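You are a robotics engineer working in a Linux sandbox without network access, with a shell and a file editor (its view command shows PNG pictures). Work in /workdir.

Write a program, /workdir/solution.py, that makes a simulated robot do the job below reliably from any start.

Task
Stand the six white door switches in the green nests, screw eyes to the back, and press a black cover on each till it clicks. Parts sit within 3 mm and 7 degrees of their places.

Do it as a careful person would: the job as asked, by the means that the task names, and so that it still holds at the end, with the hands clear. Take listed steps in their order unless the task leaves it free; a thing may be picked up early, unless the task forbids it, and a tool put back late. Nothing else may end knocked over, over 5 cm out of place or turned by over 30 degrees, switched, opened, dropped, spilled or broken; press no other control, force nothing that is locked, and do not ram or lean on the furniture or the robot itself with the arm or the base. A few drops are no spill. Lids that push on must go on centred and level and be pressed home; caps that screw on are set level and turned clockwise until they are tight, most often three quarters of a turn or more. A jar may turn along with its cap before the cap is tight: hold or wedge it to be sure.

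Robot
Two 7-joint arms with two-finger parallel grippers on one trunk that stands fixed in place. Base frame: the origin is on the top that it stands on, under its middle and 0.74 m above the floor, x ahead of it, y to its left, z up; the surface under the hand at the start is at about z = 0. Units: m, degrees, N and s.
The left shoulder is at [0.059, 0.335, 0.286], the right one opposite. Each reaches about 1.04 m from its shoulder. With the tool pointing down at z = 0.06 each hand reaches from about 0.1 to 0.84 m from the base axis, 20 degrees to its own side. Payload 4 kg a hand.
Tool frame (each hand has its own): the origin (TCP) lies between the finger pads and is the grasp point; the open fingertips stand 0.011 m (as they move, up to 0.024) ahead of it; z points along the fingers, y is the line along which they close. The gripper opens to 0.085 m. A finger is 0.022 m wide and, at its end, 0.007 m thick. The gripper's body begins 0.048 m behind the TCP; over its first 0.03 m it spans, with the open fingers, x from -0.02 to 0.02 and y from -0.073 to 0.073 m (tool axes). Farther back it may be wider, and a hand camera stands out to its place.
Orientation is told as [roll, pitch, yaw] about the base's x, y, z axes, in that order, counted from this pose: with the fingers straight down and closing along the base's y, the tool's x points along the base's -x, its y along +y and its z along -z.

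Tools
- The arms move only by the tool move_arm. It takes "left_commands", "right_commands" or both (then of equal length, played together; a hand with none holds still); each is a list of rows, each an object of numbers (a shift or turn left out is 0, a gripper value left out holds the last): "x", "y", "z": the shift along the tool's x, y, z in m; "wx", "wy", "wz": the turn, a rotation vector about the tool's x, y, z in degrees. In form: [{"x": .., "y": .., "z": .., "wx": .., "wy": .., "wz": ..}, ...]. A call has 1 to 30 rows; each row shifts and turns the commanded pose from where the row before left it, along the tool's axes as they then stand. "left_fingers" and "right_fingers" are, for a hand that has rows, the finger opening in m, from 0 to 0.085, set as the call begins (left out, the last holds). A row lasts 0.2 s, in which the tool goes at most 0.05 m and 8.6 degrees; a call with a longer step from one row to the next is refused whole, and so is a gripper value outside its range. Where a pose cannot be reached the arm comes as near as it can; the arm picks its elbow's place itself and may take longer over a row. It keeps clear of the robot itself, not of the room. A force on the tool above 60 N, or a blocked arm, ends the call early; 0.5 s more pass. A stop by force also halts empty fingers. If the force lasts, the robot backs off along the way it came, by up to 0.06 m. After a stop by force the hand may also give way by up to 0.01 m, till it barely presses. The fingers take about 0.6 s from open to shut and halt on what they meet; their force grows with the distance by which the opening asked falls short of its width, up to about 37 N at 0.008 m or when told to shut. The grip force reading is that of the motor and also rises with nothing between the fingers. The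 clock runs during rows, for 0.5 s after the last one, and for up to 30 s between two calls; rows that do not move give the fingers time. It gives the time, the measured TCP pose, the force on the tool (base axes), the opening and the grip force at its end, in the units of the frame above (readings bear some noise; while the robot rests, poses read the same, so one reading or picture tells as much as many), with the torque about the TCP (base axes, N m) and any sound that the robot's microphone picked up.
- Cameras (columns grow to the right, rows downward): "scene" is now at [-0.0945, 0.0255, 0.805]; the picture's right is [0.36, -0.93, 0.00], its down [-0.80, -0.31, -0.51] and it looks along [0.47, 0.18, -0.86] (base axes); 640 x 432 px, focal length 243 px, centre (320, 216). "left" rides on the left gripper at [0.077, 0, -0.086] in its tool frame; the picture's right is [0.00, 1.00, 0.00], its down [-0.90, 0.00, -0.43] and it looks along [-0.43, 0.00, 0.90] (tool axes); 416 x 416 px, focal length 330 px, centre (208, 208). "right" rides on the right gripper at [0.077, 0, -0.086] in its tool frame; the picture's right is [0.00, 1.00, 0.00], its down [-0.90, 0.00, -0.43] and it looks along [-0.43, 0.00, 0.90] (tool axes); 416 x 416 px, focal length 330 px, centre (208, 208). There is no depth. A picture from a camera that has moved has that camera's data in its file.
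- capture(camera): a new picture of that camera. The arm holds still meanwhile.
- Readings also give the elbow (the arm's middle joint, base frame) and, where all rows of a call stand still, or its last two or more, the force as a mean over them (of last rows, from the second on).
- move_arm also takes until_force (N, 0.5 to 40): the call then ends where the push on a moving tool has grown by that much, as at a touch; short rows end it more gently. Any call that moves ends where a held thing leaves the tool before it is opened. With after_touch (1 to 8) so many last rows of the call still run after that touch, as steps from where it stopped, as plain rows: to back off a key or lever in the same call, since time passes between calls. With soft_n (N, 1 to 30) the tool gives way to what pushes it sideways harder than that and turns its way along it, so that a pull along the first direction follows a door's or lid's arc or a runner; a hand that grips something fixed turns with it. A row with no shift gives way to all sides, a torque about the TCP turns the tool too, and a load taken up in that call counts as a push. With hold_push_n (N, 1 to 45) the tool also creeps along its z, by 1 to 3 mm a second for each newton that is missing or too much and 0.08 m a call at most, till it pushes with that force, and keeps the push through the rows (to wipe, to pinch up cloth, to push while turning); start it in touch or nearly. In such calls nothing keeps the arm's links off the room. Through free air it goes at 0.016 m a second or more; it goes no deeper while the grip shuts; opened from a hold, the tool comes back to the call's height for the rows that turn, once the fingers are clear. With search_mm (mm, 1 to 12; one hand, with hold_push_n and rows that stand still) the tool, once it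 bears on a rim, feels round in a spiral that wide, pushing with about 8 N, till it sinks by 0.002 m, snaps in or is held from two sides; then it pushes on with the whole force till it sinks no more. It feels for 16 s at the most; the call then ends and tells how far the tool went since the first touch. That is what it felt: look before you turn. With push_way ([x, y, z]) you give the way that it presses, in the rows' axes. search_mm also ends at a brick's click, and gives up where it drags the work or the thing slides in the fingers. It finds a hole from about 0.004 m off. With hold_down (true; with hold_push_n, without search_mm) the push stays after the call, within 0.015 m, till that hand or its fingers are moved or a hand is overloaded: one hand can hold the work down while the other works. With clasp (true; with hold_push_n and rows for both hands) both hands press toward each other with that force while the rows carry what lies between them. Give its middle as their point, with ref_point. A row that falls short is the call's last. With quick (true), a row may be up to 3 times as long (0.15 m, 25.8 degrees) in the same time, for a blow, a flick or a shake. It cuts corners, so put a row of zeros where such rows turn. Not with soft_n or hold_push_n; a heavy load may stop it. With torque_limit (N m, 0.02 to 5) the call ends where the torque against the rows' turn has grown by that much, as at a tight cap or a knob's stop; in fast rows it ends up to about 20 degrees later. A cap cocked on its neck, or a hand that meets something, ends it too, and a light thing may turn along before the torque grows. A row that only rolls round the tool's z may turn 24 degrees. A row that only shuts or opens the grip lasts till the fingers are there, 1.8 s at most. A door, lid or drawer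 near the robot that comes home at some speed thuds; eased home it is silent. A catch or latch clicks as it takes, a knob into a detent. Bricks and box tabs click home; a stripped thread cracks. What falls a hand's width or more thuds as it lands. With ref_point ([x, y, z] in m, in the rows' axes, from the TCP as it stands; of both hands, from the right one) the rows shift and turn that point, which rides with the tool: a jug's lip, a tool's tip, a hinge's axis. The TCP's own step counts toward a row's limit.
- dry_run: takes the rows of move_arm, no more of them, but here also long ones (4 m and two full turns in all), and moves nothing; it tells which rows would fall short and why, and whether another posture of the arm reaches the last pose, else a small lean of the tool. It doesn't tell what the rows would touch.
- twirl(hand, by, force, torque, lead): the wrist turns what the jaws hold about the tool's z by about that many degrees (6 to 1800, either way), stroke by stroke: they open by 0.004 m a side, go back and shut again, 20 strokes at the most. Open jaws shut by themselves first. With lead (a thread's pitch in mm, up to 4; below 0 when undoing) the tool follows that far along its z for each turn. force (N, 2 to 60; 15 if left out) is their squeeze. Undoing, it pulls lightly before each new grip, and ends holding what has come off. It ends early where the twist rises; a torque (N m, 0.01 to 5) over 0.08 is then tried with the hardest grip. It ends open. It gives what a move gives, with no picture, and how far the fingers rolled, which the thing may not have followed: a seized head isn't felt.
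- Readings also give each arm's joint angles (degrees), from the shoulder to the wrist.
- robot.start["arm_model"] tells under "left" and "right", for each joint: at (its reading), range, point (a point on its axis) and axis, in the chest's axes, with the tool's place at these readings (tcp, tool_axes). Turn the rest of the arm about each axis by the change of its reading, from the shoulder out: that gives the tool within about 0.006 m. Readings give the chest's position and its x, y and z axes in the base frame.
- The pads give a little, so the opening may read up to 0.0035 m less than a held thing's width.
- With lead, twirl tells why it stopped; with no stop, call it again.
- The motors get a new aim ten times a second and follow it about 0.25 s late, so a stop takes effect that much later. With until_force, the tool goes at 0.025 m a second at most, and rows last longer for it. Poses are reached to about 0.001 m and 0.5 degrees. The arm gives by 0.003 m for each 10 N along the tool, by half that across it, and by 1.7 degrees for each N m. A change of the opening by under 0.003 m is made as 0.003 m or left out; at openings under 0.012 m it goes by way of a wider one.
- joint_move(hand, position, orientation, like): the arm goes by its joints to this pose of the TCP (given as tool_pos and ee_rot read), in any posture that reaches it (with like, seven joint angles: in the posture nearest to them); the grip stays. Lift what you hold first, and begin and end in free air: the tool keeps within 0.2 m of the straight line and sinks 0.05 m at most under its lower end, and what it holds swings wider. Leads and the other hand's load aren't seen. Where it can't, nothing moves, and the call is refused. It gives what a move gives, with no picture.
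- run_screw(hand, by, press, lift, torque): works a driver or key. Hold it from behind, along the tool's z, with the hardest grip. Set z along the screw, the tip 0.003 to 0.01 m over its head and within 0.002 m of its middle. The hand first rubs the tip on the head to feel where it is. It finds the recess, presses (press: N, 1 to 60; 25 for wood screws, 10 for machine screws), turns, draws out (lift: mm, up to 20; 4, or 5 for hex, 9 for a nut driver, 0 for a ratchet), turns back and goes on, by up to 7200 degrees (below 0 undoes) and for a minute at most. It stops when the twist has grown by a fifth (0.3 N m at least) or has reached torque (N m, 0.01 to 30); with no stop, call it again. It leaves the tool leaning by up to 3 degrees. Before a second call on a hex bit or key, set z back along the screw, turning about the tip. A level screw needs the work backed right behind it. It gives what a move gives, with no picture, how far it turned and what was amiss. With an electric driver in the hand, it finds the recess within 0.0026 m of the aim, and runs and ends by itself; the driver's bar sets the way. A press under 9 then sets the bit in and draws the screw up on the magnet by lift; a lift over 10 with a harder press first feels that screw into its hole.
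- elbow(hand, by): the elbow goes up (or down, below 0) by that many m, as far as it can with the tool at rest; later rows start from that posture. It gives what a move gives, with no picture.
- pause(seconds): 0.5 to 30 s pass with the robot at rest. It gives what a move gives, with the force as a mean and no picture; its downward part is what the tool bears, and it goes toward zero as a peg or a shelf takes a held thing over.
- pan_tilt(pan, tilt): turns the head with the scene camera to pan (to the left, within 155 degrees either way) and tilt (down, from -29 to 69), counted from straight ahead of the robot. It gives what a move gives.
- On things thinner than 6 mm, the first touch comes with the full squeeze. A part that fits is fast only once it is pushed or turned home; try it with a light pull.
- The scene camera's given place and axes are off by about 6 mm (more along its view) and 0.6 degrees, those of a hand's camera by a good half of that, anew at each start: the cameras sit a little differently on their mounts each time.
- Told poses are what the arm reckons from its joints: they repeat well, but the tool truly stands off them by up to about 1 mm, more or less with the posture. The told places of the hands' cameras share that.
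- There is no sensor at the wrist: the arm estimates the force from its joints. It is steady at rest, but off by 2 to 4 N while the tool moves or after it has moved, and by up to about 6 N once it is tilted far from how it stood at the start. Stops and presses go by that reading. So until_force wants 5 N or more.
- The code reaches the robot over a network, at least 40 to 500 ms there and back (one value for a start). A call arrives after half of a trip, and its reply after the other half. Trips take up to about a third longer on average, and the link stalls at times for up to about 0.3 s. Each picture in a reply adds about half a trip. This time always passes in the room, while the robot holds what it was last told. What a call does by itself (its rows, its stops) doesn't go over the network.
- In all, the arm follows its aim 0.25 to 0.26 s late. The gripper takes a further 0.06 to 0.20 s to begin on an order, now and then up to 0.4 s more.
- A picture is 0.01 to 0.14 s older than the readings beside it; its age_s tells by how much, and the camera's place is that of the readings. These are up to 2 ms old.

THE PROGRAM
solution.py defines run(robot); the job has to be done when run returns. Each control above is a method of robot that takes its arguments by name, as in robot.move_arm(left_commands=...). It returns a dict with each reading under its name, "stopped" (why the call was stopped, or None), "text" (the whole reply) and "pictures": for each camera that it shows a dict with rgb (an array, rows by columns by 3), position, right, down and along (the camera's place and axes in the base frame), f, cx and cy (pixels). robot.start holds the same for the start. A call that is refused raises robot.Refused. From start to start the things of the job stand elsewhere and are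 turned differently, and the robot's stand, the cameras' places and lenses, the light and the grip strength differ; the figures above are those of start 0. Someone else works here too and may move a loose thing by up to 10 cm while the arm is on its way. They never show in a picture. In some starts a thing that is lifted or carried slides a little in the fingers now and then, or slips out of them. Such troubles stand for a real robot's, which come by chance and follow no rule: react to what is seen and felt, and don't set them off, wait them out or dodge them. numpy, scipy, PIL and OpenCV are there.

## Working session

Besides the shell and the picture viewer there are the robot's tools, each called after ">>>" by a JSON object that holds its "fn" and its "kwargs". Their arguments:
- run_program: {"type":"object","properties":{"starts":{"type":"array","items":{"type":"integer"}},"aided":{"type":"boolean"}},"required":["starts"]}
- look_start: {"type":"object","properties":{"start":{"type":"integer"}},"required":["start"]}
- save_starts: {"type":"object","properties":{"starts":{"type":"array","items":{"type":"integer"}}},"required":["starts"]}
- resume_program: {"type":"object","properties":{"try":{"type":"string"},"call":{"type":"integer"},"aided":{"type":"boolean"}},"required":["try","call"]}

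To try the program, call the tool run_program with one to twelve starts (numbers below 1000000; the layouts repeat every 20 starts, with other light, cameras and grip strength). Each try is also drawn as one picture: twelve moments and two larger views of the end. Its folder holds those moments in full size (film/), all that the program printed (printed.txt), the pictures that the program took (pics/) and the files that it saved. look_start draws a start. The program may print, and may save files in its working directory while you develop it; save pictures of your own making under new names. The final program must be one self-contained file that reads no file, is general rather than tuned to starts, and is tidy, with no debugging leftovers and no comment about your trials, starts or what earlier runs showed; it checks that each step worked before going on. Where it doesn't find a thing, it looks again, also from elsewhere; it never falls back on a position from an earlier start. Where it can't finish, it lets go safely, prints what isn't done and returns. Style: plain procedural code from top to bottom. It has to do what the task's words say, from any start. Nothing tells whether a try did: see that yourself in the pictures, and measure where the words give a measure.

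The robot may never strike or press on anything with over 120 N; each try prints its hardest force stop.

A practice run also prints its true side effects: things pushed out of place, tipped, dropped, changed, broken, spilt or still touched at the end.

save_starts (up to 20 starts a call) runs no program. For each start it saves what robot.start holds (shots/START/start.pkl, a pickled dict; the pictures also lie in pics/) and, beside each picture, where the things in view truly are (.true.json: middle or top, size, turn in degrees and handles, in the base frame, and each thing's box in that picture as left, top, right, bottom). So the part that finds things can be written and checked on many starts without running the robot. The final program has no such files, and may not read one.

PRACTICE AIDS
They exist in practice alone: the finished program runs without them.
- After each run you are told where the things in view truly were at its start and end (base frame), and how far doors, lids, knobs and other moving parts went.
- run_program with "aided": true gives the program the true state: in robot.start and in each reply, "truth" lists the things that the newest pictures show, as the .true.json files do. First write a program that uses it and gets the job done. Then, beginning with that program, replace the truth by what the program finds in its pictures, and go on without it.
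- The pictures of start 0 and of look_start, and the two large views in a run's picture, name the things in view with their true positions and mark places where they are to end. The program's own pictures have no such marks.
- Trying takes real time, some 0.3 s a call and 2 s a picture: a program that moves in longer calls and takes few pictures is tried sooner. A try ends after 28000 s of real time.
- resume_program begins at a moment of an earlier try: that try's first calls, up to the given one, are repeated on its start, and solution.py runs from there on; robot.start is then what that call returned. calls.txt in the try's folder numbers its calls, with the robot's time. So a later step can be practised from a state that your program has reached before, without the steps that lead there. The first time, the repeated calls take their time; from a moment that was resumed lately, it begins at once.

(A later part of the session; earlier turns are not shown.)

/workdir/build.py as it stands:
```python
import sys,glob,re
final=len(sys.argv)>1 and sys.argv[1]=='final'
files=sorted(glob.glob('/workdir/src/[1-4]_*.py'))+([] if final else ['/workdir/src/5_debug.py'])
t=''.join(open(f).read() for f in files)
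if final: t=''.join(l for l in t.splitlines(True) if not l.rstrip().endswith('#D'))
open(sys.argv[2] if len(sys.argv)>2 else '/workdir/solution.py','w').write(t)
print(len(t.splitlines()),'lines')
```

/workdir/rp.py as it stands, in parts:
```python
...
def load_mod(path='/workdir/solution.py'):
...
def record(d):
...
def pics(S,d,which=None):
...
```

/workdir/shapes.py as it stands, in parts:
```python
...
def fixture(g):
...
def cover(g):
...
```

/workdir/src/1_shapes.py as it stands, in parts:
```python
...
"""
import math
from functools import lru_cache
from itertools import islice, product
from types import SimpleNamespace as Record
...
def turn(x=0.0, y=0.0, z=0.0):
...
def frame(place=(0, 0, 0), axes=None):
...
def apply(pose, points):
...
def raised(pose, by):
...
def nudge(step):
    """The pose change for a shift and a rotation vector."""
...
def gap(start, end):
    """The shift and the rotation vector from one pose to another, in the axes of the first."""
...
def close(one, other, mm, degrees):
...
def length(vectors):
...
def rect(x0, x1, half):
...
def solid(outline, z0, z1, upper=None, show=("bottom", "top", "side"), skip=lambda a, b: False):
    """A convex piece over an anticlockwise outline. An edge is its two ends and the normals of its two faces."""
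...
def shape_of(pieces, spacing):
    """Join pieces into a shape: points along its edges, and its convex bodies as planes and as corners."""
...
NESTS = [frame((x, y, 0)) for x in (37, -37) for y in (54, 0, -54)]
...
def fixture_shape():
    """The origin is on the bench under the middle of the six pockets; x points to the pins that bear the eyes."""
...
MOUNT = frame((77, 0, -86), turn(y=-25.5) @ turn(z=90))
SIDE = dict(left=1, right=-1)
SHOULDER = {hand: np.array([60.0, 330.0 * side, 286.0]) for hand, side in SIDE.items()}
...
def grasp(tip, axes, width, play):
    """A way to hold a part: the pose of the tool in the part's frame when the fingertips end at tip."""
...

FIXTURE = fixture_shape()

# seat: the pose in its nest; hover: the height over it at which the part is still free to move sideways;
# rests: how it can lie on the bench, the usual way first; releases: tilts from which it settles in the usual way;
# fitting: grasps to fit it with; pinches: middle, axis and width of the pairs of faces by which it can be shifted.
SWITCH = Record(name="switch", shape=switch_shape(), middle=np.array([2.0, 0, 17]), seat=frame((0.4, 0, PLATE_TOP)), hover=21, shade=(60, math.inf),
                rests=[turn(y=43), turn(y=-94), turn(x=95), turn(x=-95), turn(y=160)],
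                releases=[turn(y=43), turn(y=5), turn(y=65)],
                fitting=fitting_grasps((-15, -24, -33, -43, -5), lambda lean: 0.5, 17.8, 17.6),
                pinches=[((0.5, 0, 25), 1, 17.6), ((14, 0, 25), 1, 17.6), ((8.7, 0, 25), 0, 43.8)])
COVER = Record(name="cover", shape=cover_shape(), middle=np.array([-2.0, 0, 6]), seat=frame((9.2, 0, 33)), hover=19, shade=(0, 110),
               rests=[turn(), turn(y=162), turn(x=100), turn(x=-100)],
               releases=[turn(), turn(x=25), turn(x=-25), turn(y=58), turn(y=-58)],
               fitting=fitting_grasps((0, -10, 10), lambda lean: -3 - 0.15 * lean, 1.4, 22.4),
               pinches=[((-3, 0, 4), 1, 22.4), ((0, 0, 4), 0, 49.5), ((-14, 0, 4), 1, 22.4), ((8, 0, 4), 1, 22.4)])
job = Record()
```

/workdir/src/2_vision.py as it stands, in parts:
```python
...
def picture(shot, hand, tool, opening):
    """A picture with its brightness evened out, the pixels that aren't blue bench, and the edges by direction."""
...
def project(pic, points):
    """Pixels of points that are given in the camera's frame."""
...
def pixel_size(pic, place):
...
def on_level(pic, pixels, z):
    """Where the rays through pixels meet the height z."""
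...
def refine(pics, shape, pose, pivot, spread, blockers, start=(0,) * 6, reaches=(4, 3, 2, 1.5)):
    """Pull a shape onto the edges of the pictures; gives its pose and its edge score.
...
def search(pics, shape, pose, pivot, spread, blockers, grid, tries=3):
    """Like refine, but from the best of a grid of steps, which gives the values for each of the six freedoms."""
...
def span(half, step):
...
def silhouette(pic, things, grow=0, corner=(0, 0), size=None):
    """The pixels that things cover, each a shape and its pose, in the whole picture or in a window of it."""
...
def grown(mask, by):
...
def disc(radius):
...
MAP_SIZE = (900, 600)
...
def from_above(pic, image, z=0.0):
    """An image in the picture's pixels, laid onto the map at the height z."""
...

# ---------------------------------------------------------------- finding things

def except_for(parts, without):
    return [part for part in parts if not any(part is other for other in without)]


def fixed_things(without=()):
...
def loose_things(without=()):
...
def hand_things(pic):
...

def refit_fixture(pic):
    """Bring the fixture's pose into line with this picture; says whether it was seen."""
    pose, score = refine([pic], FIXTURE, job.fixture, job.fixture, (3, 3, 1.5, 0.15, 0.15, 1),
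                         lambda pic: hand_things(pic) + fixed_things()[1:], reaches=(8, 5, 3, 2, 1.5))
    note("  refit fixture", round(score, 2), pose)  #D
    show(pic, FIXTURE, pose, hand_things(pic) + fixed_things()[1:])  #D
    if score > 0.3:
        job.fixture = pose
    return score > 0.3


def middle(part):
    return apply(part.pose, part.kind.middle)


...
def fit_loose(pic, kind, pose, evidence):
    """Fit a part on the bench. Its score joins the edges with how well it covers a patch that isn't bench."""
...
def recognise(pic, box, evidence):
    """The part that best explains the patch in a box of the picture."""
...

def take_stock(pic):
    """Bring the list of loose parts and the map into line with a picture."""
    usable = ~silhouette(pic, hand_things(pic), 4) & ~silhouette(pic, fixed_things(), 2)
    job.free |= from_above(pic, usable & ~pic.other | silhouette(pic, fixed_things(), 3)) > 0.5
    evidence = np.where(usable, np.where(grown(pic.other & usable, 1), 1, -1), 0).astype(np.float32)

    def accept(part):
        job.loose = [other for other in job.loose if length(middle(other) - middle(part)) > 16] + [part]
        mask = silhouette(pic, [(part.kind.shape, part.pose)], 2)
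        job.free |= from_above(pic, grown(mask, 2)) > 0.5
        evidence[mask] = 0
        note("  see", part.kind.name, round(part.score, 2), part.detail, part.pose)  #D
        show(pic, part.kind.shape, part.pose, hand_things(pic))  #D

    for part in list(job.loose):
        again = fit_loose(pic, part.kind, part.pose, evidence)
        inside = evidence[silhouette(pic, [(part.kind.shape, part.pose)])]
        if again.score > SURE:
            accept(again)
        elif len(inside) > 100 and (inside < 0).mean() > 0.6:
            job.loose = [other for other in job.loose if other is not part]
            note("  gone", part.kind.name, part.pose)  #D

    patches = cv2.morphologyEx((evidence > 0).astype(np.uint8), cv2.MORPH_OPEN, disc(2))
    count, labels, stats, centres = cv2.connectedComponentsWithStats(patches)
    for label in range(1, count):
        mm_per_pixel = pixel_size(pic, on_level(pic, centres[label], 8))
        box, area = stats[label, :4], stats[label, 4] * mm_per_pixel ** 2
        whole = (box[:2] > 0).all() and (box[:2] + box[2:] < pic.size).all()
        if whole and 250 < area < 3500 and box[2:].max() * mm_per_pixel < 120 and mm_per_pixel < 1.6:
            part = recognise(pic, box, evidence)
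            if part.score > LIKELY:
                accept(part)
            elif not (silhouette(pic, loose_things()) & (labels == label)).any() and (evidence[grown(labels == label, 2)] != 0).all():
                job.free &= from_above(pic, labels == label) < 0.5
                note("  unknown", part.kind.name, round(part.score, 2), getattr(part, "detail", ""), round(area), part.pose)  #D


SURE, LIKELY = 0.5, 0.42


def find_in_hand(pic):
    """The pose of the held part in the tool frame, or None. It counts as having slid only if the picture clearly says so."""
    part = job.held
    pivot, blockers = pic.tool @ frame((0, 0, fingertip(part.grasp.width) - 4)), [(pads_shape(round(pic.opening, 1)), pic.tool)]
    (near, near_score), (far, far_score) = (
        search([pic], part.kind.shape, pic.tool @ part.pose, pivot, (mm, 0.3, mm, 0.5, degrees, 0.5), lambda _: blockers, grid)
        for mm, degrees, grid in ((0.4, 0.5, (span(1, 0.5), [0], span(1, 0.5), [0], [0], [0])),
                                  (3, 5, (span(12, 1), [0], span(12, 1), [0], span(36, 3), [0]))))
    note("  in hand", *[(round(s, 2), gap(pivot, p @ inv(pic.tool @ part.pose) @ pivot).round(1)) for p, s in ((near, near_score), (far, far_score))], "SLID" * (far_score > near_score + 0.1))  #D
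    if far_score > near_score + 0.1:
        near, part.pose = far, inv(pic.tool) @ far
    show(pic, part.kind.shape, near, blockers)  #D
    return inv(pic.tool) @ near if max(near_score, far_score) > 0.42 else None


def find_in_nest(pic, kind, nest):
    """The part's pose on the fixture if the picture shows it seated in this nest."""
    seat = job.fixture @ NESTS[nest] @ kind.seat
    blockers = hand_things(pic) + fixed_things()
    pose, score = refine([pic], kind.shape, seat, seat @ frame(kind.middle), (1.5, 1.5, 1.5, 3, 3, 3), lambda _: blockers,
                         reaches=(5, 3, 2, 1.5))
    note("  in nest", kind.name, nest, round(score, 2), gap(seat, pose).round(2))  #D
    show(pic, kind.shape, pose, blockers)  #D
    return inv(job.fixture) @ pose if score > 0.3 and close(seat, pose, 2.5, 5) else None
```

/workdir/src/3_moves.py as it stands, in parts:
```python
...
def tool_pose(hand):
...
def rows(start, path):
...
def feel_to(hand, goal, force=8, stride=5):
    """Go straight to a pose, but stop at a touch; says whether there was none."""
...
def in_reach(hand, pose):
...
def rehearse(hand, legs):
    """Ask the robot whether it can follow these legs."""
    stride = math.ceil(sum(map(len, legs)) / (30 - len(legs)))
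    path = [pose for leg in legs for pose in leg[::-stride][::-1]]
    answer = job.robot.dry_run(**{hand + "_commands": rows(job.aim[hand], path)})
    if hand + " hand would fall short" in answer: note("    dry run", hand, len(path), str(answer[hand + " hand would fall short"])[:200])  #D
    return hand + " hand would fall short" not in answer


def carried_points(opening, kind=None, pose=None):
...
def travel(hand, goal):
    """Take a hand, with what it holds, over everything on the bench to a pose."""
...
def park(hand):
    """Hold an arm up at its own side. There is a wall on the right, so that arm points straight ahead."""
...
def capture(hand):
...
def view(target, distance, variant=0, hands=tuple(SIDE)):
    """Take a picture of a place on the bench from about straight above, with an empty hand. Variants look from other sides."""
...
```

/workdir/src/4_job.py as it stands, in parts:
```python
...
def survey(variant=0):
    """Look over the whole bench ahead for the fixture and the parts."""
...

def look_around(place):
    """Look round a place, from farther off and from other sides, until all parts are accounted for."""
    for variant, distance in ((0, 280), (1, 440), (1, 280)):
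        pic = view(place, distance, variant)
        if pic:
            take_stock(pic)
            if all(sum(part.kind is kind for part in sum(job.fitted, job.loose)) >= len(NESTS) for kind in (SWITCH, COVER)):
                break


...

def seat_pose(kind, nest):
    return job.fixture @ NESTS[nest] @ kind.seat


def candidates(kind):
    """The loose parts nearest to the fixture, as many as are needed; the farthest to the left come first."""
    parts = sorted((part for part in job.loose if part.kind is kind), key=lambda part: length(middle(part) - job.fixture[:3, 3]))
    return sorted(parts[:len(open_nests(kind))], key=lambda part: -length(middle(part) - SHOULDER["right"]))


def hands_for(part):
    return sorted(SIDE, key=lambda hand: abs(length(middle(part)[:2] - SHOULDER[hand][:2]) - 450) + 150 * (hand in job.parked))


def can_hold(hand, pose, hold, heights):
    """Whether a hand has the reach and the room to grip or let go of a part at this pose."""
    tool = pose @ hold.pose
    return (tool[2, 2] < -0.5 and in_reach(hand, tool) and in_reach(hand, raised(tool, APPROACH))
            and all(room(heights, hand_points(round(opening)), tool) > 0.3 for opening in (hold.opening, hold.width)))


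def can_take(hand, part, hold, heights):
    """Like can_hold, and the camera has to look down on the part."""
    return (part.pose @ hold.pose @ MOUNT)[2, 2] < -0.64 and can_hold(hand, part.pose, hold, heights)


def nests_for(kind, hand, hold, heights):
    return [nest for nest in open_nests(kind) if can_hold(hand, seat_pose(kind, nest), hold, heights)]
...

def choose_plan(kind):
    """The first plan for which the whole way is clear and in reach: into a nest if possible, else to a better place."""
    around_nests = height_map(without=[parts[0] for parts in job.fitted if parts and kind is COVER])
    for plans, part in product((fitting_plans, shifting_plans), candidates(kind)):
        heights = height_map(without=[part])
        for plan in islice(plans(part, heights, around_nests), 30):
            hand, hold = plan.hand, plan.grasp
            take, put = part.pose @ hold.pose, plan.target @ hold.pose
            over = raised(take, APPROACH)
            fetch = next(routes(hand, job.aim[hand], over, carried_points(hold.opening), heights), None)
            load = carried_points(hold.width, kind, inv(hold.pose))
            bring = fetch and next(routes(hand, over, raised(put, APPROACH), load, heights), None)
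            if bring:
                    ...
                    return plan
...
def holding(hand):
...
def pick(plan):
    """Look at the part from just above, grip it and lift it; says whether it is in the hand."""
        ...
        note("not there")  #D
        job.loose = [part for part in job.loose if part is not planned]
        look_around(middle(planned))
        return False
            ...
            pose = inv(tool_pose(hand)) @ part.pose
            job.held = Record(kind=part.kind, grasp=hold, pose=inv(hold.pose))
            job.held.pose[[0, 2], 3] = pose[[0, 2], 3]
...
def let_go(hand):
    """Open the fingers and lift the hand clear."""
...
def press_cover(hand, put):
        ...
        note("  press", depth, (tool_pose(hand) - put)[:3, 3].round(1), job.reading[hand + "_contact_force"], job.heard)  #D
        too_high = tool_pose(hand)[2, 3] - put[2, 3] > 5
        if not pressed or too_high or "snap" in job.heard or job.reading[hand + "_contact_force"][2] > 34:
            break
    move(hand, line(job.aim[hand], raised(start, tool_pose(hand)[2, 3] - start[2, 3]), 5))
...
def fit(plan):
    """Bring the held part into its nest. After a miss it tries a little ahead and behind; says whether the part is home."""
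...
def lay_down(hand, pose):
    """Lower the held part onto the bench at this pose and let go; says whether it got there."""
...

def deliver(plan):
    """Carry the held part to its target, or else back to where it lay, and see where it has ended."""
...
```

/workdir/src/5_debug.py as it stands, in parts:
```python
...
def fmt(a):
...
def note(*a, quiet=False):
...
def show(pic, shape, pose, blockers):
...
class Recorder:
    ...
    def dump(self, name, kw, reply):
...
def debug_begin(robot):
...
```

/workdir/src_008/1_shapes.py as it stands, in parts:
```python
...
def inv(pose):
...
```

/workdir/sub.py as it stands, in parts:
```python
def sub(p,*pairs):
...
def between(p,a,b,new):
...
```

```bash
cd /workdir && cat > t_sur.py <<'E'
# recognition on the survey pictures: true against false scores
from rp import *
import glob,time
from multiprocessing import Pool
def pose(S,t):
    v=[float(a) for a in re.findall(r'-?\d+\.\d+',t)]; return S.frame(v[:3],S.turn(*v[3:6]))
def one(d):
    S=load_mod(); S.show=lambda *a:None
    L=open(d+'/log.txt').read().splitlines()
    first=int(next(l for l in L if ' PLAN ' in l).split()[0])
    truth=[(g[1],pose(S,g[2])) for l in L for g in [re.search(r'PLAN (\w+) \w+ nest \w+ part <(.*?)>',l) or re.search(r'gone (cover) <(.*?)>',l)] if g]
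    P=[p for n,p in pics(S,d,range(first)).items() if p.opening>80]
    S.job.fixture=pose(S,next(l for l in L if ' fixture ' in l).split('<')[1]); S.job.fitted=[[]]
    out=[]; rec=S.recognise
    def spy(pic,box,ev):
        p=rec(pic,box,ev); place=S.on_level(pic,box[:2]+box[2:]/2,8)
        near=[(k,t) for k,t in truth if np.linalg.norm(S.apply(t,getattr(S,k.upper()).middle)[:2]-place[:2])<20]
        lab='none' if not near else 'right' if any(k==p.kind.name and S.close(t,p.pose,8,10) for k,t in near) else 'wrong'
        out.append((lab,round(p.score,2),d[5:],pic.n,p.kind.name,S.fmt(getattr(p,'detail','')),S.fmt(p.pose),box.tolist())); return p
    S.recognise=spy
    for p in P:
        S.job.loose=[]; S.job.free=np.zeros(S.MAP_SIZE,bool); S.take_stock(p)
    return out
if __name__=='__main__':
    ds=sorted(sum((glob.glob(a) for a in sys.argv[1:]),[]))
    R=sum(Pool(2).map(one,ds,1),[]); pickle.dump(R,open('/tmp/sur.pkl','wb'))
    for lab in ('right','wrong','none'):
        r=sorted((x for x in R if x[0]==lab),key=lambda x:x[1],reverse=lab!='right')
        print(lab,len(r),np.percentile([x[1] for x in r],[0,1,5,50,95,99,100]))
        for x in r[:9]: print('  ',*x[1:])
E
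export OMP_NUM_THREADS=1 OPENBLAS_NUM_THREADS=1; time timeout 570 python3 t_sur.py 'runs/009_*'
```

```text
right 363 [0.     0.2976 0.64   0.76   0.83   0.8738 0.9   ]
   0.0 009_start18 21 switch  <226.5 -76.8 3.0|-0.2 42.9 0.5> [275, 389, 38, 22]
   0.0 009_start21 15 cover  <346.7 249.5 -0.0|0.1 -0.2 107.3> [65, 237, 28, 20]
   0.0 009_start29 20 cover  <297.4 260.8 -0.0|0.1 -0.0 -0.5> [313, 264, 16, 25]
   0.0 009_start31 19 switch  <307.1 -75.7 3.2|-0.2 43.0 -5.3> [334, 390, 23, 25]
   0.48 009_start17 19 cover [0.6 0.64 0.96 0.0 (35 50 66)] <371.2 415.2 0.0|-0.0 -0.1 48.9> [373, 1, 35, 37]
   0.53 009_start31 16 cover [0.56 0.78 0.9 0.0 (37 49 60)] <287.0 395.9 -0.0|-0.0 0.1 157.1> [96, 12, 38, 28]
   0.57 009_start31 25 switch [0.66 0.78 1.0 0.1 (161 230 281)] <225.6 -14.5 3.1|0.5 42.9 12.7> [119, 315, 23, 46]
   0.58 009_start31 13 cover [0.54 0.82 0.96 0.0 (34 42 48)] <277.4 282.3 -0.1|0.0 0.2 170.4> [59, 181, 27, 38]
   0.6 009_start33 13 cover [0.61 0.81 0.95 0.0 (29 36 49)] <190.3 293.6 -0.2|-0.2 0.4 157.0> [35, 116, 22, 39]
wrong 22 [0.    0.    0.    0.31  0.467 0.47  0.47 ]
   0.47 009_start16 23 switch [0.62 0.71 0.93 0.09 (83 194 206)] <397.3 -125.4 35.5|179.8 20.3 5.0> [207, 1, 19, 38]
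   0.47 009_start18 27 cover [0.49 0.75 0.89 0.01 (35 97 124)] <185.1 44.3 12.1|99.8 0.0 143.0> [75, 361, 24, 39]
   0.41 009_start35 35 switch [0.53 0.64 0.89 0.02 (72 137 223)] <400.1 -8.2 35.5|179.6 20.0 -24.0> [295, 259, 25, 31]
   0.41 009_start35 35 cover [0.59 0.56 0.94 0.0 (35 47 62)] <170.9 90.9 15.0|-179.9 18.0 -127.7> [143, 367, 26, 25]
   0.4 009_start19 35 switch [0.47 0.63 0.96 0.02 (89 125 188)] <298.8 -75.9 14.9|179.3 -86.1 -2.4> [308, 346, 25, 28]
   0.39 009_start28 16 cover [0.71 0.49 0.99 0.06 (23 34 47)] <161.0 272.1 15.1|180.0 17.8 155.9> [1, 102, 40, 28]
   0.38 009_start18 21 switch [0.5 0.58 0.93 0.0 (72 127 223)] <317.7 -72.7 35.5|179.8 20.0 -6.1> [336, 389, 28, 22]
   0.37 009_start16 23 switch [0.5 0.63 0.84 0.0 (75 118 223)] <413.7 -64.2 3.1|0.4 43.0 165.0> [154, 1, 23, 38]
   0.36 009_start19 35 switch [0.55 0.6 0.82 0.0 (60 114 200)] <399.9 -9.2 35.4|179.8 20.0 -24.3> [294, 268, 21, 26]
none 96 [0.    0.    0.    0.28  0.49  0.741 0.76 ]
   0.76 009_start28 19 cover [0.85 0.91 0.97 0.07 (34 70 101)] <128.0 405.2 -0.0|-0.3 -0.4 14.4> [189, 18, 39, 26]
   0.74 009_start28 9 cover [0.72 0.89 0.97 0.0 (33 53 68)] <128.7 404.6 -0.0|-0.1 -0.1 14.9> [118, 150, 25, 39]
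   0.74 009_start28 13 cover [0.81 0.84 0.97 0.0 (34 55 71)] <127.8 404.0 0.0|-0.1 -0.0 14.7> [80, 34, 34, 36]
   0.73 009_start28 10 cover [0.72 0.88 0.97 0.0 (35 55 69)] <128.7 404.6 -0.0|-0.1 -0.1 14.9> [118, 150, 25, 39]
   0.52 009_start16 26 switch [0.47 0.76 1.0 0.01 (85 101 190)] <279.2 -240.2 3.1|0.3 43.2 -176.8> [299, 299, 18, 36]
   0.48 009_start33 9 switch [0.51 0.74 0.95 0.05 (177 194 205)] <398.4 564.2 11.0|-95.3 -0.5 91.7> [124, 384, 47, 23]
   0.46 009_start18 27 switch [0.57 0.71 0.85 0.0 (86 206 255)] <319.8 -263.9 11.0|-95.1 -0.1 -82.3> [312, 254, 29, 29]
   0.44 009_start19 47 switch [0.61 0.59 1.0 0.05 (112 200 228)] <330.4 -259.6 35.5|-179.8 20.3 99.8> [18, 249, 33, 26]
   0.44 009_start28 25 cover [0.74 0.67 0.99 0.24 (93 107 114)] <325.7 -243.6 15.0|-179.7 17.9 -5.8> [302, 254, 26, 52]
real	2m56.441s
user	5m38.639s
sys	0m0.622s
```

```bash
cd /workdir && awk '$1>=176 && $1<=204' runs/009_start17/log.txt | cut -c1-260; echo; awk '$1>=248 && $1<=270' runs/009_start19/log.txt | cut -c1-260; python3 - <<'E'
from rp import *
for s,a,b in ((17,184,191),(19,254,260)):
    for i,(n,k,r) in enumerate(record(f'runs/009_start{s}')):
        if a<=i<=b: 
            h='left' if 'left_commands' in k else 'right'
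            print(i,n,len(k.get(h+'_commands',[])),r.get('t'),r.get(h+'_tool_pos'),r.get(h+'_grip_width'),r.get('stopped'),r.get('heard'))
E
```

```text
177  385/ 42 PLAN cover left nest 0 part <371.2 415.2 0.0|-0.0 -0.1 48.9> tool <369.2 412.9 25.9|-180.0 0.1 -131.1> to <310.1 183.3 59.4|180.0 0.2 179.9> 22.4 37
181  393/ 43   see cover 0.53 [0.71 0.67 0.99 0.05 (28 43 60)] <370.5 413.5 0.6|0.2 0.2 -130.7>
182  395/ 43 PLAN cover left nest 0 part <370.5 413.5 0.6|0.2 0.2 -130.7> tool <372.3 415.8 26.5|179.8 -0.2 49.3> to <310.1 183.3 59.4|180.0 0.2 179.9> 22.4 37
185  401/ 43   see cover 0.6 [0.75 0.73 0.99 0.04 (29 42 55)] <370.2 413.3 0.8|0.1 0.1 -131.0>
188  405/ 43   grip 22.9 28.9 err (-0.2 0.6 0.1)
191  411/ 43     move left 30 {} <360.4 276.4 90.0|-180.0 0.2 -159.7> err (14.1 79.4 -10.5) 111.3 F [-0.7 -0.3 -0.1] w 0.0 stopped in row 15 (left hand): the held thing left the tool; the commanded pose is now the measured one 
191  411/ 43 LOST False <374.5 355.8 79.5|-179.6 0.1 -48.4>
197  420/ 44   see cover 0.75 [0.79 0.84 1.0 0.0 (34 63 106)] <320.9 276.9 0.5|0.1 -0.5 -15.6>
197  421/ 44   see cover 0.72 [0.78 0.83 0.99 0.01 (30 62 81)] <370.5 366.6 0.4|-0.1 -0.1 143.2>
198  422/ 44 PLAN cover left nest 0 part <370.5 366.6 0.4|-0.1 -0.1 143.2> tool <372.9 364.8 26.3|-179.9 0.1 -36.8> to <310.1 183.3 59.4|180.0 0.2 179.9> 22.4 37
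202  428/ 45   see cover 0.63 [0.78 0.76 1.0 0.05 (26 49 72)] <370.8 366.5 0.7|0.2 -0.1 143.1>

248  445/ 38   refit fixture 0.77 <316.0 130.0 0.3|-0.0 0.1 0.1>
248  445/ 38   in nest cover 2 0.63 (-0.42 -0.93 0.29 -0.51 0.4 -1.8)
251  451/ 39 PLAN cover left nest 3 part <430.8 250.4 -0.1|-0.1 -0.3 -155.3> tool <431.2 250.5 27.3|-179.9 -9.7 24.7> to <287.9 183.9 60.7|-180.0 -10.1 -179.9> 22.4 37
254  454/ 39   see cover 0.58 [0.71 0.74 1.0 0.06 (21 30 39)] <431.1 250.7 -0.1|-0.2 -0.3 -155.1>
257  458/ 39   grip 22.4 43.4 err (0.3 0.4 -0.1)
260  464/ 39     move left 30 {} <287.6 183.9 105.6|-180.0 -10.1 -179.9> err (106.4 52.4 -27.7) 143.2 F [-1.2 -1.0 -1.3] w 0.0 stopped in row 10 (left hand): the held thing left the tool; the commanded pose is now the measured one 
260  464/ 39 LOST False <394.0 236.3 77.9|-175.9 -0.7 -37.2>
266  473/ 39   see cover 0.67 [0.77 0.76 1.0 0.0 (29 50 63)] <238.0 246.2 0.1|0.1 0.2 -20.0>
266  473/ 40   see cover 0.74 [0.82 0.83 0.99 0.0 (30 49 62)] <398.9 245.1 0.3|0.1 -0.2 169.2>
269  480/ 40 PLAN cover right nest 3 part <238.0 246.2 0.1|0.1 0.2 -20.0> tool <235.2 247.1 26.0|179.9 -0.2 160.0> to <285.2 183.9 59.2|-180.0 -0.1 -179.9> 22.4 37
184 move_arm 27 287.7 [0.3716, 0.4168, 0.072] 0.0376 None None
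185 capture 0 None None None None None
186 move_arm 2 289.5 [0.3721, 0.4162, 0.0488] 0.0376 None None
187 move_arm 5 291.3 [0.3719, 0.4159, 0.0268] 0.0376 None None
188 move_arm 1 292.8 [0.3719, 0.4161, 0.0268] 0.0229 None None
189 move_arm 3 294.2 [0.372, 0.4162, 0.0723] 0.0229 None None
190 dry_run 17 None None None None None
191 move_arm 30 298.0 [0.3745, 0.3558, 0.0795] 0.0 stopped in row 15 (left hand): the held thing left the tool; the commanded pose is now the measured one None
254 capture 0 None None None None None
255 move_arm 2 317.8 [0.4308, 0.251, 0.0496] 0.0376 None None
256 move_arm 5 319.4 [0.4317, 0.2511, 0.0272] 0.0376 None None
257 move_arm 1 320.4 [0.4317, 0.2511, 0.0272] 0.0224 None None
258 move_arm 3 321.6 [0.4314, 0.2505, 0.0726] 0.0224 None None
259 dry_run 15 None None None None None
260 move_arm 30 324.1 [0.394, 0.2363, 0.0779] 0.0 stopped in row 10 (left hand): the held thing left the tool; the commanded pose is now the measured one None
```

```bash
cd /workdir && python3 - <<'E'
from sub import *
between('src/2_vision.py','def refit_fixture(pic):','def middle(part):','''def refit_fixture(pic):
    """Bring the fixture's pose into line with this picture; says whether it was seen."""
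    blockers = hand_things(pic) + fixed_things()[1:]
    pose, score = search([pic], FIXTURE, job.fixture, job.fixture, (3, 3, 1.5, 0.15, 0.15, 1), lambda _: blockers,
                         (span(6, 0.5), span(6, 0.5), span(3, 1.5), [0], [0], span(1, 0.5)), tries=2)
    note("  refit fixture", round(score, 2), pose)  #D
    show(pic, FIXTURE, pose, blockers)  #D
    if score > 0.45:
        job.fixture = pose
    return score > 0.45


''')
E
cat sub.py; python3 build.py; cat > t_nest.py <<'E'
from rp import *
import glob
from multiprocessing import Pool
def pose(S,t):
    v=[float(a) for a in re.findall(r'-?\d+\.\d+',t)]; return S.frame(v[:3],S.turn(*v[3:6]))
def one(d):
    S=load_mod(); S.show=lambda *a:None; out=[]; fr=[]
    L=open(d+'/log.txt').read().splitlines()
    done=[(int(l.split()[0]),int(g[2])) for l in L for g in [re.search(r'in nest (\w+) (\d)',l)] if g]
    old={int(l.split()[0]):l for l in L if 'refit fixture' in l}
    fx0=pose(S,next(l for l in L if ' fixture ' in l).split('<')[1])
    P=pics(S,d)
    for n,p in P.items():
        if n<8: continue
        level=[sum(k<=n and j==i for k,j in done) for i in range(6)]
        S.job.fitted=[[S.Record(kind=k,pose=S.NESTS[i]@k.seat) for k in (S.SWITCH,S.COVER)[:level[i]]] for i in range(6)]
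        S.job.fixture=fx0
        if p.opening>80:
            px=S.project(p,S.apply(S.inv(p.camera)@fx0,S.FIXTURE.hull))
            if (px<0).any() or (px>415).any() or S.silhouette(p,S.hand_things(p))[S.silhouette(p,[(S.FIXTURE,fx0)])].mean()>0.02: continue
            ok=S.refit_fixture(p); full=[list(f) for f in S.job.fitted]
            for i in range(6):
                for lv,k in enumerate((S.SWITCH,S.COVER)):
                    S.job.fitted=[f if j!=i else [] for j,f in enumerate(full)]
                    seat=S.job.fixture@S.NESTS[i]@k.seat; bl=S.hand_things(p)+S.fixed_things()
                    q,sc=S.refine([p],k.shape,seat,seat@S.frame(k.middle),(1.5,1.5,1.5,3,3,3),lambda _:bl,reaches=(3,2,1.5))
                    m=S.silhouette(p,[(k.shape,q)])&~S.silhouette(p,S.hand_things(p))
                    top=S.silhouette(p,[(S.shape_of([S.solid(S.rect(-10,26,6),35,36)],9),S.job.fixture@S.NESTS[i])])
                    out.append((k.name,level[i],sc,np.median(p.rgb[m,0]),np.median(p.rgb[top,0]),p.greens[top].mean(),d[5:],n,i,round(S.pixel_size(p,seat[:3,3]),2)))
    return out
if __name__=='__main__':
    ds=sorted(sum((glob.glob(a) for a in sys.argv[1:]),[]))
    R=sum(Pool(2).map(one,ds,1),[]); np.set_printoptions(precision=2,suppress=True)
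    for k in ('switch','cover'):
        for lv in range(3):
            r=[x for x in R if x[0]==k and x[1]==lv]
            if r: print('test',k,'level',lv,len(r),*[np.percentile([x[j] for x in r],[0,5,50,95,100]) for j in (2,3,4,5)])
E
export OMP_NUM_THREADS=1 OPENBLAS_NUM_THREADS=1; time timeout 570 python3 t_nest.py 'runs/009_*' 'runs/008_*'
```

```text
def sub(p,*pairs):
    p='/workdir/'+p; t=open(p).read()
    for a,b in pairs:
        assert t.count(a)==1,(p,a,t.count(a))
        t=t.replace(a,b)
    open(p,'w').write(t)
def between(p,a,b,new):
    p='/workdir/'+p; t=open(p).read(); i=t.index(a); j=t.index(b,i+1) if b else len(t)
    open(p,'w').write(t[:i]+new+t[j:])
1240 lines
test switch level 0 144 [0.25 0.36 0.49 0.58 0.62] [45.31 48.53 56.13 67.14 78.21] [40.33 43.36 50.71 65.11 78.01] [0.6  0.63 0.73 0.81 0.85]
test switch level 1 25 [0.73 0.74 0.8  0.84 0.84] [133.81 138.86 181.86 238.97 253.98] [163.73 164.12 197.33 264.86 265.92] [0. 0. 0. 0. 0.]
test switch level 2 95 [0.37 0.38 0.5  0.58 0.62] [28.07 31.53 42.96 73.69 91.26] [33.17 36.32 49.56 82.77 96.18] [0. 0. 0. 0. 0.]
test cover level 0 144 [0.29 0.36 0.44 0.53 0.57] [53.87 56.17 65.17 78.08 88.19] [40.33 43.36 50.71 65.11 78.01] [0.6  0.63 0.73 0.81 0.85]
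test cover level 1 25 [0.47 0.47 0.52 0.59 0.59] [120.81 121.99 164.13 213.53 226.72] [163.73 164.12 197.33 264.86 265.92] [0. 0. 0. 0. 0.]
test cover level 2 95 [0.6  0.66 0.74 0.81 0.84] [32.64 34.72 47.69 72.7  90.31] [33.17 36.32 49.56 82.77 96.18] [0. 0. 0. 0. 0.]
real	0m51.454s
user	1m30.158s
sys	0m8.134s
```

```bash
cd /workdir && cp -r src src_009 && python3 - <<'E'
from sub import *
sub('src/1_shapes.py',('import math\n','import math\nfrom collections import Counter\n'))
between('src/2_vision.py','def take_stock(pic):','def find_in_hand(pic):','''def take_stock(pic):
    """Bring the list of loose parts and the map into line with a picture."""
    usable = ~silhouette(pic, hand_things(pic), 4) & ~silhouette(pic, fixed_things(), 2)
    job.free |= from_above(pic, usable & ~pic.other | silhouette(pic, fixed_things(), 3)) > 0.5
    evidence = np.where(usable, np.where(grown(pic.other & usable, 1), 1, -1), 0).astype(np.float32)

    doubtful = []
    for part in list(job.loose):
        again = fit_loose(pic, part.kind, part.pose, evidence)
        inside = evidence[silhouette(pic, [(part.kind.shape, part.pose)])]
        if again.score > SURE:
            accept(again, evidence)
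        elif len(inside) > 100 and (inside < 0).mean() > 0.6:
            job.loose = except_for(job.loose, [part])
            note("  gone", part.kind.name, part.pose)  #D
        else:
            doubtful.append(again)

    patches = cv2.morphologyEx((evidence > 0).astype(np.uint8), cv2.MORPH_OPEN, disc(2))
    count, labels, stats, centres = cv2.connectedComponentsWithStats(patches)
    unknown = []
    for label in range(1, count):
        box, size = stats[label, :4], pixel_size(pic, on_level(pic, centres[label], 8))
        whole = (box[:2] > 0).all() and (box[:2] + box[2:] < pic.size).all()
        if whole and 250 < stats[label, 4] * size ** 2 < 3500 and box[2:].max() * size < 120 and size < 1.6:
            doubtful.append(recognise(pic, box, evidence))
            unknown.append(labels == label)
            if doubtful[-1].score <= LIKELY: note("  unknown", doubtful[-1].kind.name, round(doubtful[-1].score, 2), getattr(doubtful[-1], "detail", ""), doubtful[-1].pose)  #D
    for part in sorted(doubtful, key=lambda part: -part.score):
        if part.score > LIKELY:
            accept(part, evidence)
    for patch in unknown:
        if not (silhouette(pic, loose_things()) & patch).any() and evidence[grown(patch, 2)].all():
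            job.free &= from_above(pic, patch) < 0.5


def accept(part, evidence):
    """List a part that a picture shows. A doubtful fit doesn't replace a better one that says otherwise."""
    pic, rivals = part.seen, [other for other in job.loose if length(middle(other) - middle(part)) < 16]
    for other in rivals:
        alike = other.kind is part.kind and close(other.pose, part.pose, 10, 15)
        if other.seen is pic or not alike and part.score < min(SURE, other.score):
            return
    note("  see", part.kind.name, round(part.score, 2), part.detail, part.pose)  #D
    show(pic, part.kind.shape, part.pose, hand_things(pic))  #D
    job.loose = except_for(job.loose, rivals) + [part]
    mask = silhouette(pic, [(part.kind.shape, part.pose)], 2)
    job.free |= from_above(pic, grown(mask, 2)) > 0.5
    evidence[mask] = 0


''')
sub('src/2_vision.py',('''# ---------------------------------------------------------------- finding things
''','''# ---------------------------------------------------------------- finding things

SURE, LIKELY = 0.55, 0.42  # scores of a loose part's fit

'''))
between('src/2_vision.py','def find_in_nest(pic, kind, nest):',None,'''def seat_pose(kind, nest):
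    return job.fixture @ NESTS[nest] @ kind.seat


def nest_level(pic, nest):
    """How many parts a nest holds, going by its colour: green when empty, white for a switch and black for a cover."""
    top = silhouette(pic, [(NEST_TOP, job.fixture @ NESTS[nest])])
    top &= ~silhouette(pic, hand_things(pic) + loose_things(), 2)
    if top.sum() < 60:
        return None
    note("  level", nest, round(pic.greens[top].mean(), 2), round(np.median(pic.rgb[top, 0])), top.sum())  #D
    return 0 if pic.greens[top].mean() > 0.3 else 1 if np.median(pic.rgb[top, 0]) > 120 else 2


def find_in_nest(pic, kind, nest):
    """The part, with its pose on the fixture, if the picture shows it seated in this nest."""
    seat = seat_pose(kind, nest)
    blockers = hand_things(pic) + fixed_things(without=job.fitted[nest])
    pose, score = refine([pic], kind.shape, seat, seat @ frame(kind.middle), (1.5, 1.5, 1.5, 3, 3, 3), lambda _: blockers,
                         reaches=(5, 3, 2, 1.5))
    note("  in nest", kind.name, nest, round(score, 2), gap(seat, pose).round(2))  #D
    show(pic, kind.shape, pose, blockers)  #D
    seated = score > 0.55 and close(seat, pose, 2.8, 5) and nest_level(pic, nest) == kind.level
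    return Record(kind=kind, pose=inv(job.fixture) @ pose) if seated else None


''')
sub('src/1_shapes.py',("FIXTURE = fixture_shape()\n","FIXTURE = fixture_shape()\nNEST_TOP = shape_of([solid(rect(-10, 26, 6), 35, 36)], 10.0)\n"),
 ('Record(name="switch", ','Record(name="switch", level=1, '),('Record(name="cover", ','Record(name="cover", level=2, '))
sub('src/3_moves.py',('''    answer = job.robot.dry_run(**{hand + "_commands": rows(job.aim[hand], path)})
''','''    try:
        answer = job.robot.dry_run(**{hand + "_commands": rows(job.aim[hand], path)})
    except job.robot.Refused:
        return False
'''))
between('src/4_job.py','def look_around(place):','def hands_for(part):','''def all_found():
    parts = sum(job.fitted, [part for part in job.loose if part.score > SURE])
    return all(sum(part.kind is kind for part in parts) >= len(NESTS) for kind in (SWITCH, COVER))


def look_around(place):
    """Look round a place, from farther off and from other sides, until all parts are accounted for."""
    for variant, distance in ((0, 280), (1, 440), (1, 280)):
        pic = view(place, distance, variant)
        if pic:
            take_stock(pic)
            if all_found():
                break


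def inspect():
    """Look at the fixture from above and bring the list of what is in its nests into line with what is seen."""
    pic = view(job.fixture[:3, 3], 260)
    if pic and refit_fixture(pic):
        for nest, parts in enumerate(job.fitted):
            level = nest_level(pic, nest)
            if level is not None and level < len(parts):
                note("NEST LOST", nest, level)  #D
                del parts[level:]


def open_nests(kind):
    return [nest for nest, parts in enumerate(job.fitted) if len(parts) == kind.level - 1]


def candidates(kind):
    """The surest loose parts nearest to the fixture, as many as are needed; the farthest to the left come first."""
    parts = [part for part in job.loose if part.kind is kind]
    parts.sort(key=lambda part: length(middle(part) - job.fixture[:3, 3]) + 1000 * max(0, SURE - part.score))
    return sorted(parts[:len(open_nests(kind))], key=lambda part: -length(middle(part) - SHOULDER["right"]))


''')
sub('src/4_job.py',('''def choose_plan(kind):
''','''def gist(plan):
    """What tells one plan from another when misses are counted."""
    return plan.hand, plan.nest, plan.grasp.opening, tuple(np.rint(10 * plan.grasp.pose[:3, 0]))


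def choose_plan(kind, misses):
'''),
('''        for plan in islice(plans(part, heights, around_nests), 30):
''','''        for plan in islice((plan for plan in plans(part, heights, around_nests) if misses[gist(plan)] < 2), 30):
'''),
("        job.loose = [part for part in job.loose if part is not planned]\n","        job.loose = except_for(job.loose, [planned])\n"),
("            job.loose = [other for other in job.loose if other is not part]\n","            job.loose = except_for(job.loose, [part])\n"),
('''        too_high = tool_pose(hand)[2, 3] - put[2, 3] > 5
        if not pressed or too_high or "snap" in job.heard or job.reading[hand + "_contact_force"][2] > 34:
''','''        height, push = tool_pose(hand)[2, 3] - put[2, 3], job.reading[hand + "_contact_force"][2]
        if not pressed or "snap" in job.heard or push > 34 or height > (3.2 if push > 16 else 5):
'''))
between('src/4_job.py','def deliver(plan):',None,'''def put_away(hand, pose):
    """Get rid of the held part: lay it at this pose on the bench, or else set it down on what is below the hand."""
    if not lay_down(hand, pose):
        note("LOST", holding(hand), tool_pose(hand))  #D
        if holding(hand):
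            feel_to(hand, raised(job.aim[hand], -job.aim[hand][2, 3]))
        let_go(hand)


def deliver(plan):
    """Carry the held part to its target, or else back to where it lay, and see where it has ended; says whether it arrived."""
    hand, kind, nest = plan.hand, job.held.kind, plan.nest
    if nest is not None and fit(plan):
        let_go(hand)
        pic = capture(hand)
        refit_fixture(pic)
        part = find_in_nest(pic, kind, nest)
        job.fitted[nest].append(part or Record(kind=kind, pose=NESTS[nest] @ kind.seat))
        if part is None:
            note("NOT SEATED")  #D
            inspect()
        return part is not None
    arrived = nest is None and lay_down(hand, plan.target)
    if not arrived:
        note("DELIVERY FAILED")  #D
        put_away(hand, plan.part.pose)
    look_around(tool_pose(hand)[:3, 3])
    if not arrived:
        inspect()
    return arrived


def fit_all(kind):
    """Fit parts of one kind until no nest is open for them, or nothing more can be done."""
    searches, misses = 0, Counter()
    for _ in range(30):
        if not open_nests(kind):
            break
        plan = choose_plan(kind, misses)
        if plan:
            misses[gist(plan)] += not (pick(plan) and deliver(plan))
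        elif searches < 2:
            note("NO PLAN", [part.pose for part in candidates(kind)])  #D
            searches, misses = searches + 1, Counter()
            survey(searches)
            for part in candidates(kind):
                look_around(middle(part))
        else:
            break


def assemble():
    """Find the fixture, fit the switches and then the covers, and check the result; what is amiss gets a second round."""
    for variant in range(3):
        if job.fixture is None:
            survey(variant)
    if job.fixture is None:
        print("The fixture with the green nests was not found.")
        return
    for _ in range(2):
        fit_all(SWITCH)
        fit_all(COVER)
        inspect()
        if all(len(parts) == COVER.level for parts in job.fitted):
            break


def run(robot):
    robot = debug_begin(robot)  #D
    vars(job).update(robot=robot, reading=robot.start, heard="", parked=set(), calibrated=set(), held=None, loose=[],
                     fixture=None, fitted=[[] for _ in NESTS], free=np.zeros(MAP_SIZE, bool), mount=dict.fromkeys(SIDE, MOUNT))
    job.aim = {hand: tool_pose(hand) for hand in SIDE}
    try:
        assemble()
    except robot.Refused as refusal:
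        print("The robot refused a call:", refusal)
        if job.held:
            put_away(job.held.hand, job.held.origin)
    for hand in SIDE:
        park(hand)
    for kind in (SWITCH, COVER):
        missing = sum(len(parts) < kind.level for parts in job.fitted)
        print(f"Not done: {missing} of the six nests lack their {kind.name}." if missing else f"Every nest has its {kind.name}.")
''')
sub('src/4_job.py',("job.held = Record(kind=part.kind, grasp=hold, pose=inv(hold.pose))","job.held = Record(kind=part.kind, hand=hand, grasp=hold, pose=inv(hold.pose), origin=part.pose)"))
sub('build.py',("['/workdir/src/5_debug.py'])","['/workdir/src/5_debug.py']+['/workdir/src/'+a for a in sys.argv[1:]])"),("open(sys.argv[2] if len(sys.argv)>2 else","open(sys.argv[2] if final and len(sys.argv)>2 else"))
E
cat > src/x_collect.py <<'E'


# ---- data collection: fit some parts, then drop a few over the fixture and photograph them
_deliver = deliver
INJ = Record(rng=None, count=0, drops=0)


def deliver(plan):
    if INJ.rng is None:
        INJ.rng = np.random.default_rng(int(job.robot.start["pictures"]["scene"]["rgb"].sum()))
        INJ.after = INJ.rng.choice([0, 1, 2, 3, 6, 6, 7, 8])
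        INJ.places = INJ.rng.permutation(4)
    if sum(map(len, job.fitted)) < INJ.after:
        return _deliver(plan)
    rng, hand = INJ.rng, plan.hand
    k = INJ.places[INJ.drops]
    for _ in range(20):
        goal = nudge(np.array([0, 0, 0, 0, 0, rng.uniform(-70, 70)])) @ plan.target @ inv(job.held.pose)
        goal[:3, 3] = apply(job.fixture, ((1 if k % 2 else -1) * rng.uniform(5, 60), (1 if k // 2 else -1) * rng.uniform(5, 70), rng.uniform(95, 110)))
        if in_reach(hand, goal) and travel(hand, goal):
            break
    note("DROP", job.held.kind.name, tool_pose(hand) @ job.held.pose)
    let_go(hand)
    INJ.drops += 1
    for variant in (0, 1, 1):
        pic = view(job.fixture[:3, 3], 260, variant)
        note("DROPVIEW", bool(pic) and refit_fixture(pic), [len(f) for f in job.fitted])
    if INJ.drops == 3:
        raise Stop
    return True
E
python3 build.py x_collect.py && python3 -c "import solution"
```

```text
1348 lines
```

```bash
cd /workdir && cat > t_nest2.py <<'E'
from rp import *
import glob
from multiprocessing import Pool
def pose(S,t):
    v=[float(a) for a in re.findall(r'-?\d+\.\d+',t)]; return S.frame(v[:3],S.turn(*v[3:6]))
def one(d):
    S=load_mod(); S.show=lambda *a:None; out=[]; notes=[]; S.note=lambda *a,**k:notes.append(a)
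    L=open(d+'/log.txt').read().splitlines()
    done=[(int(l.split()[0]),g[1],int(g[2])) for l in L for g in [re.search(r'in nest (\w+) (\d)',l)] if g]
    old={int(l.split()[0]):l for l in L if 'refit fixture' in l}
    fx0=pose(S,next(l for l in L if ' fixture ' in l).split('<')[1])
    P=pics(S,d,[n for n,_,_ in done]); S.job.fitted=[[] for _ in range(6)]; S.job.loose=[]; S.job.fixture=fx0
    for n,k,i in done:
        k=getattr(S,k.upper()); S.job.fixture=S.job.fixture@S.frame(np.r_[np.random.uniform(-4,4,2),0]); notes.clear(); S.refit_fixture(P[n])
        o=pose(S,old[n].split('<')[1]); r=S.find_in_nest(P[n],k,i)
        S.job.fitted[i].append(r or S.Record(kind=k,pose=S.NESTS[i]@k.seat))
        lv=notes[-1] if notes[-1][0]=='  level' else (0,0,-1,-1,-1)
        out.append((k.name,r is not None,notes[0][1],np.linalg.norm(S.gap(o,S.job.fixture)[:3]),*lv[2:],d[5:],n))
    return out
if __name__=='__main__':
    ds=sorted(sum((glob.glob(a) for a in sys.argv[1:]),[]))
    R=sum(Pool(2).map(one,ds,1),[]); np.set_printoptions(precision=2,suppress=True)
    for k in ('switch','cover'):
        r=[x for x in R if x[0]==k]; print(k,len(r),sum(x[1] for x in r),*[np.percentile([x[j] for x in r],[0,5,50,95,100]) for j in range(2,7)])
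    for x in R:
        if not x[1] or x[3]>1: print(x)
E
export OMP_NUM_THREADS=1 OPENBLAS_NUM_THREADS=1; time timeout 570 python3 t_nest2.py 'runs/009_*' 'runs/008_*'
```

```text
switch 144 144 [0.74 0.78 0.84 0.88 0.89] [0.01 0.02 0.05 0.1  0.15] [0. 0. 0. 0. 0.] [147.   163.   197.5  232.85 242.  ] [ 926.  1239.9 1374.5 1489.1 1542. ]
cover 133 133 [0.68 0.73 0.8  0.84 0.86] [0.01 0.02 0.06 0.11 1.9 ] [0. 0. 0. 0. 0.] [26.  40.2 60.  76.  84. ] [1365.  1405.4 1504.  1621.4 1725. ]
('cover', True, 0.8, np.float64(1.8956921565224305), np.float64(0.0), 56, np.int64(1502), '009_start28', 357)
real	2m2.423s
user	3m34.115s
sys	0m16.868s
```

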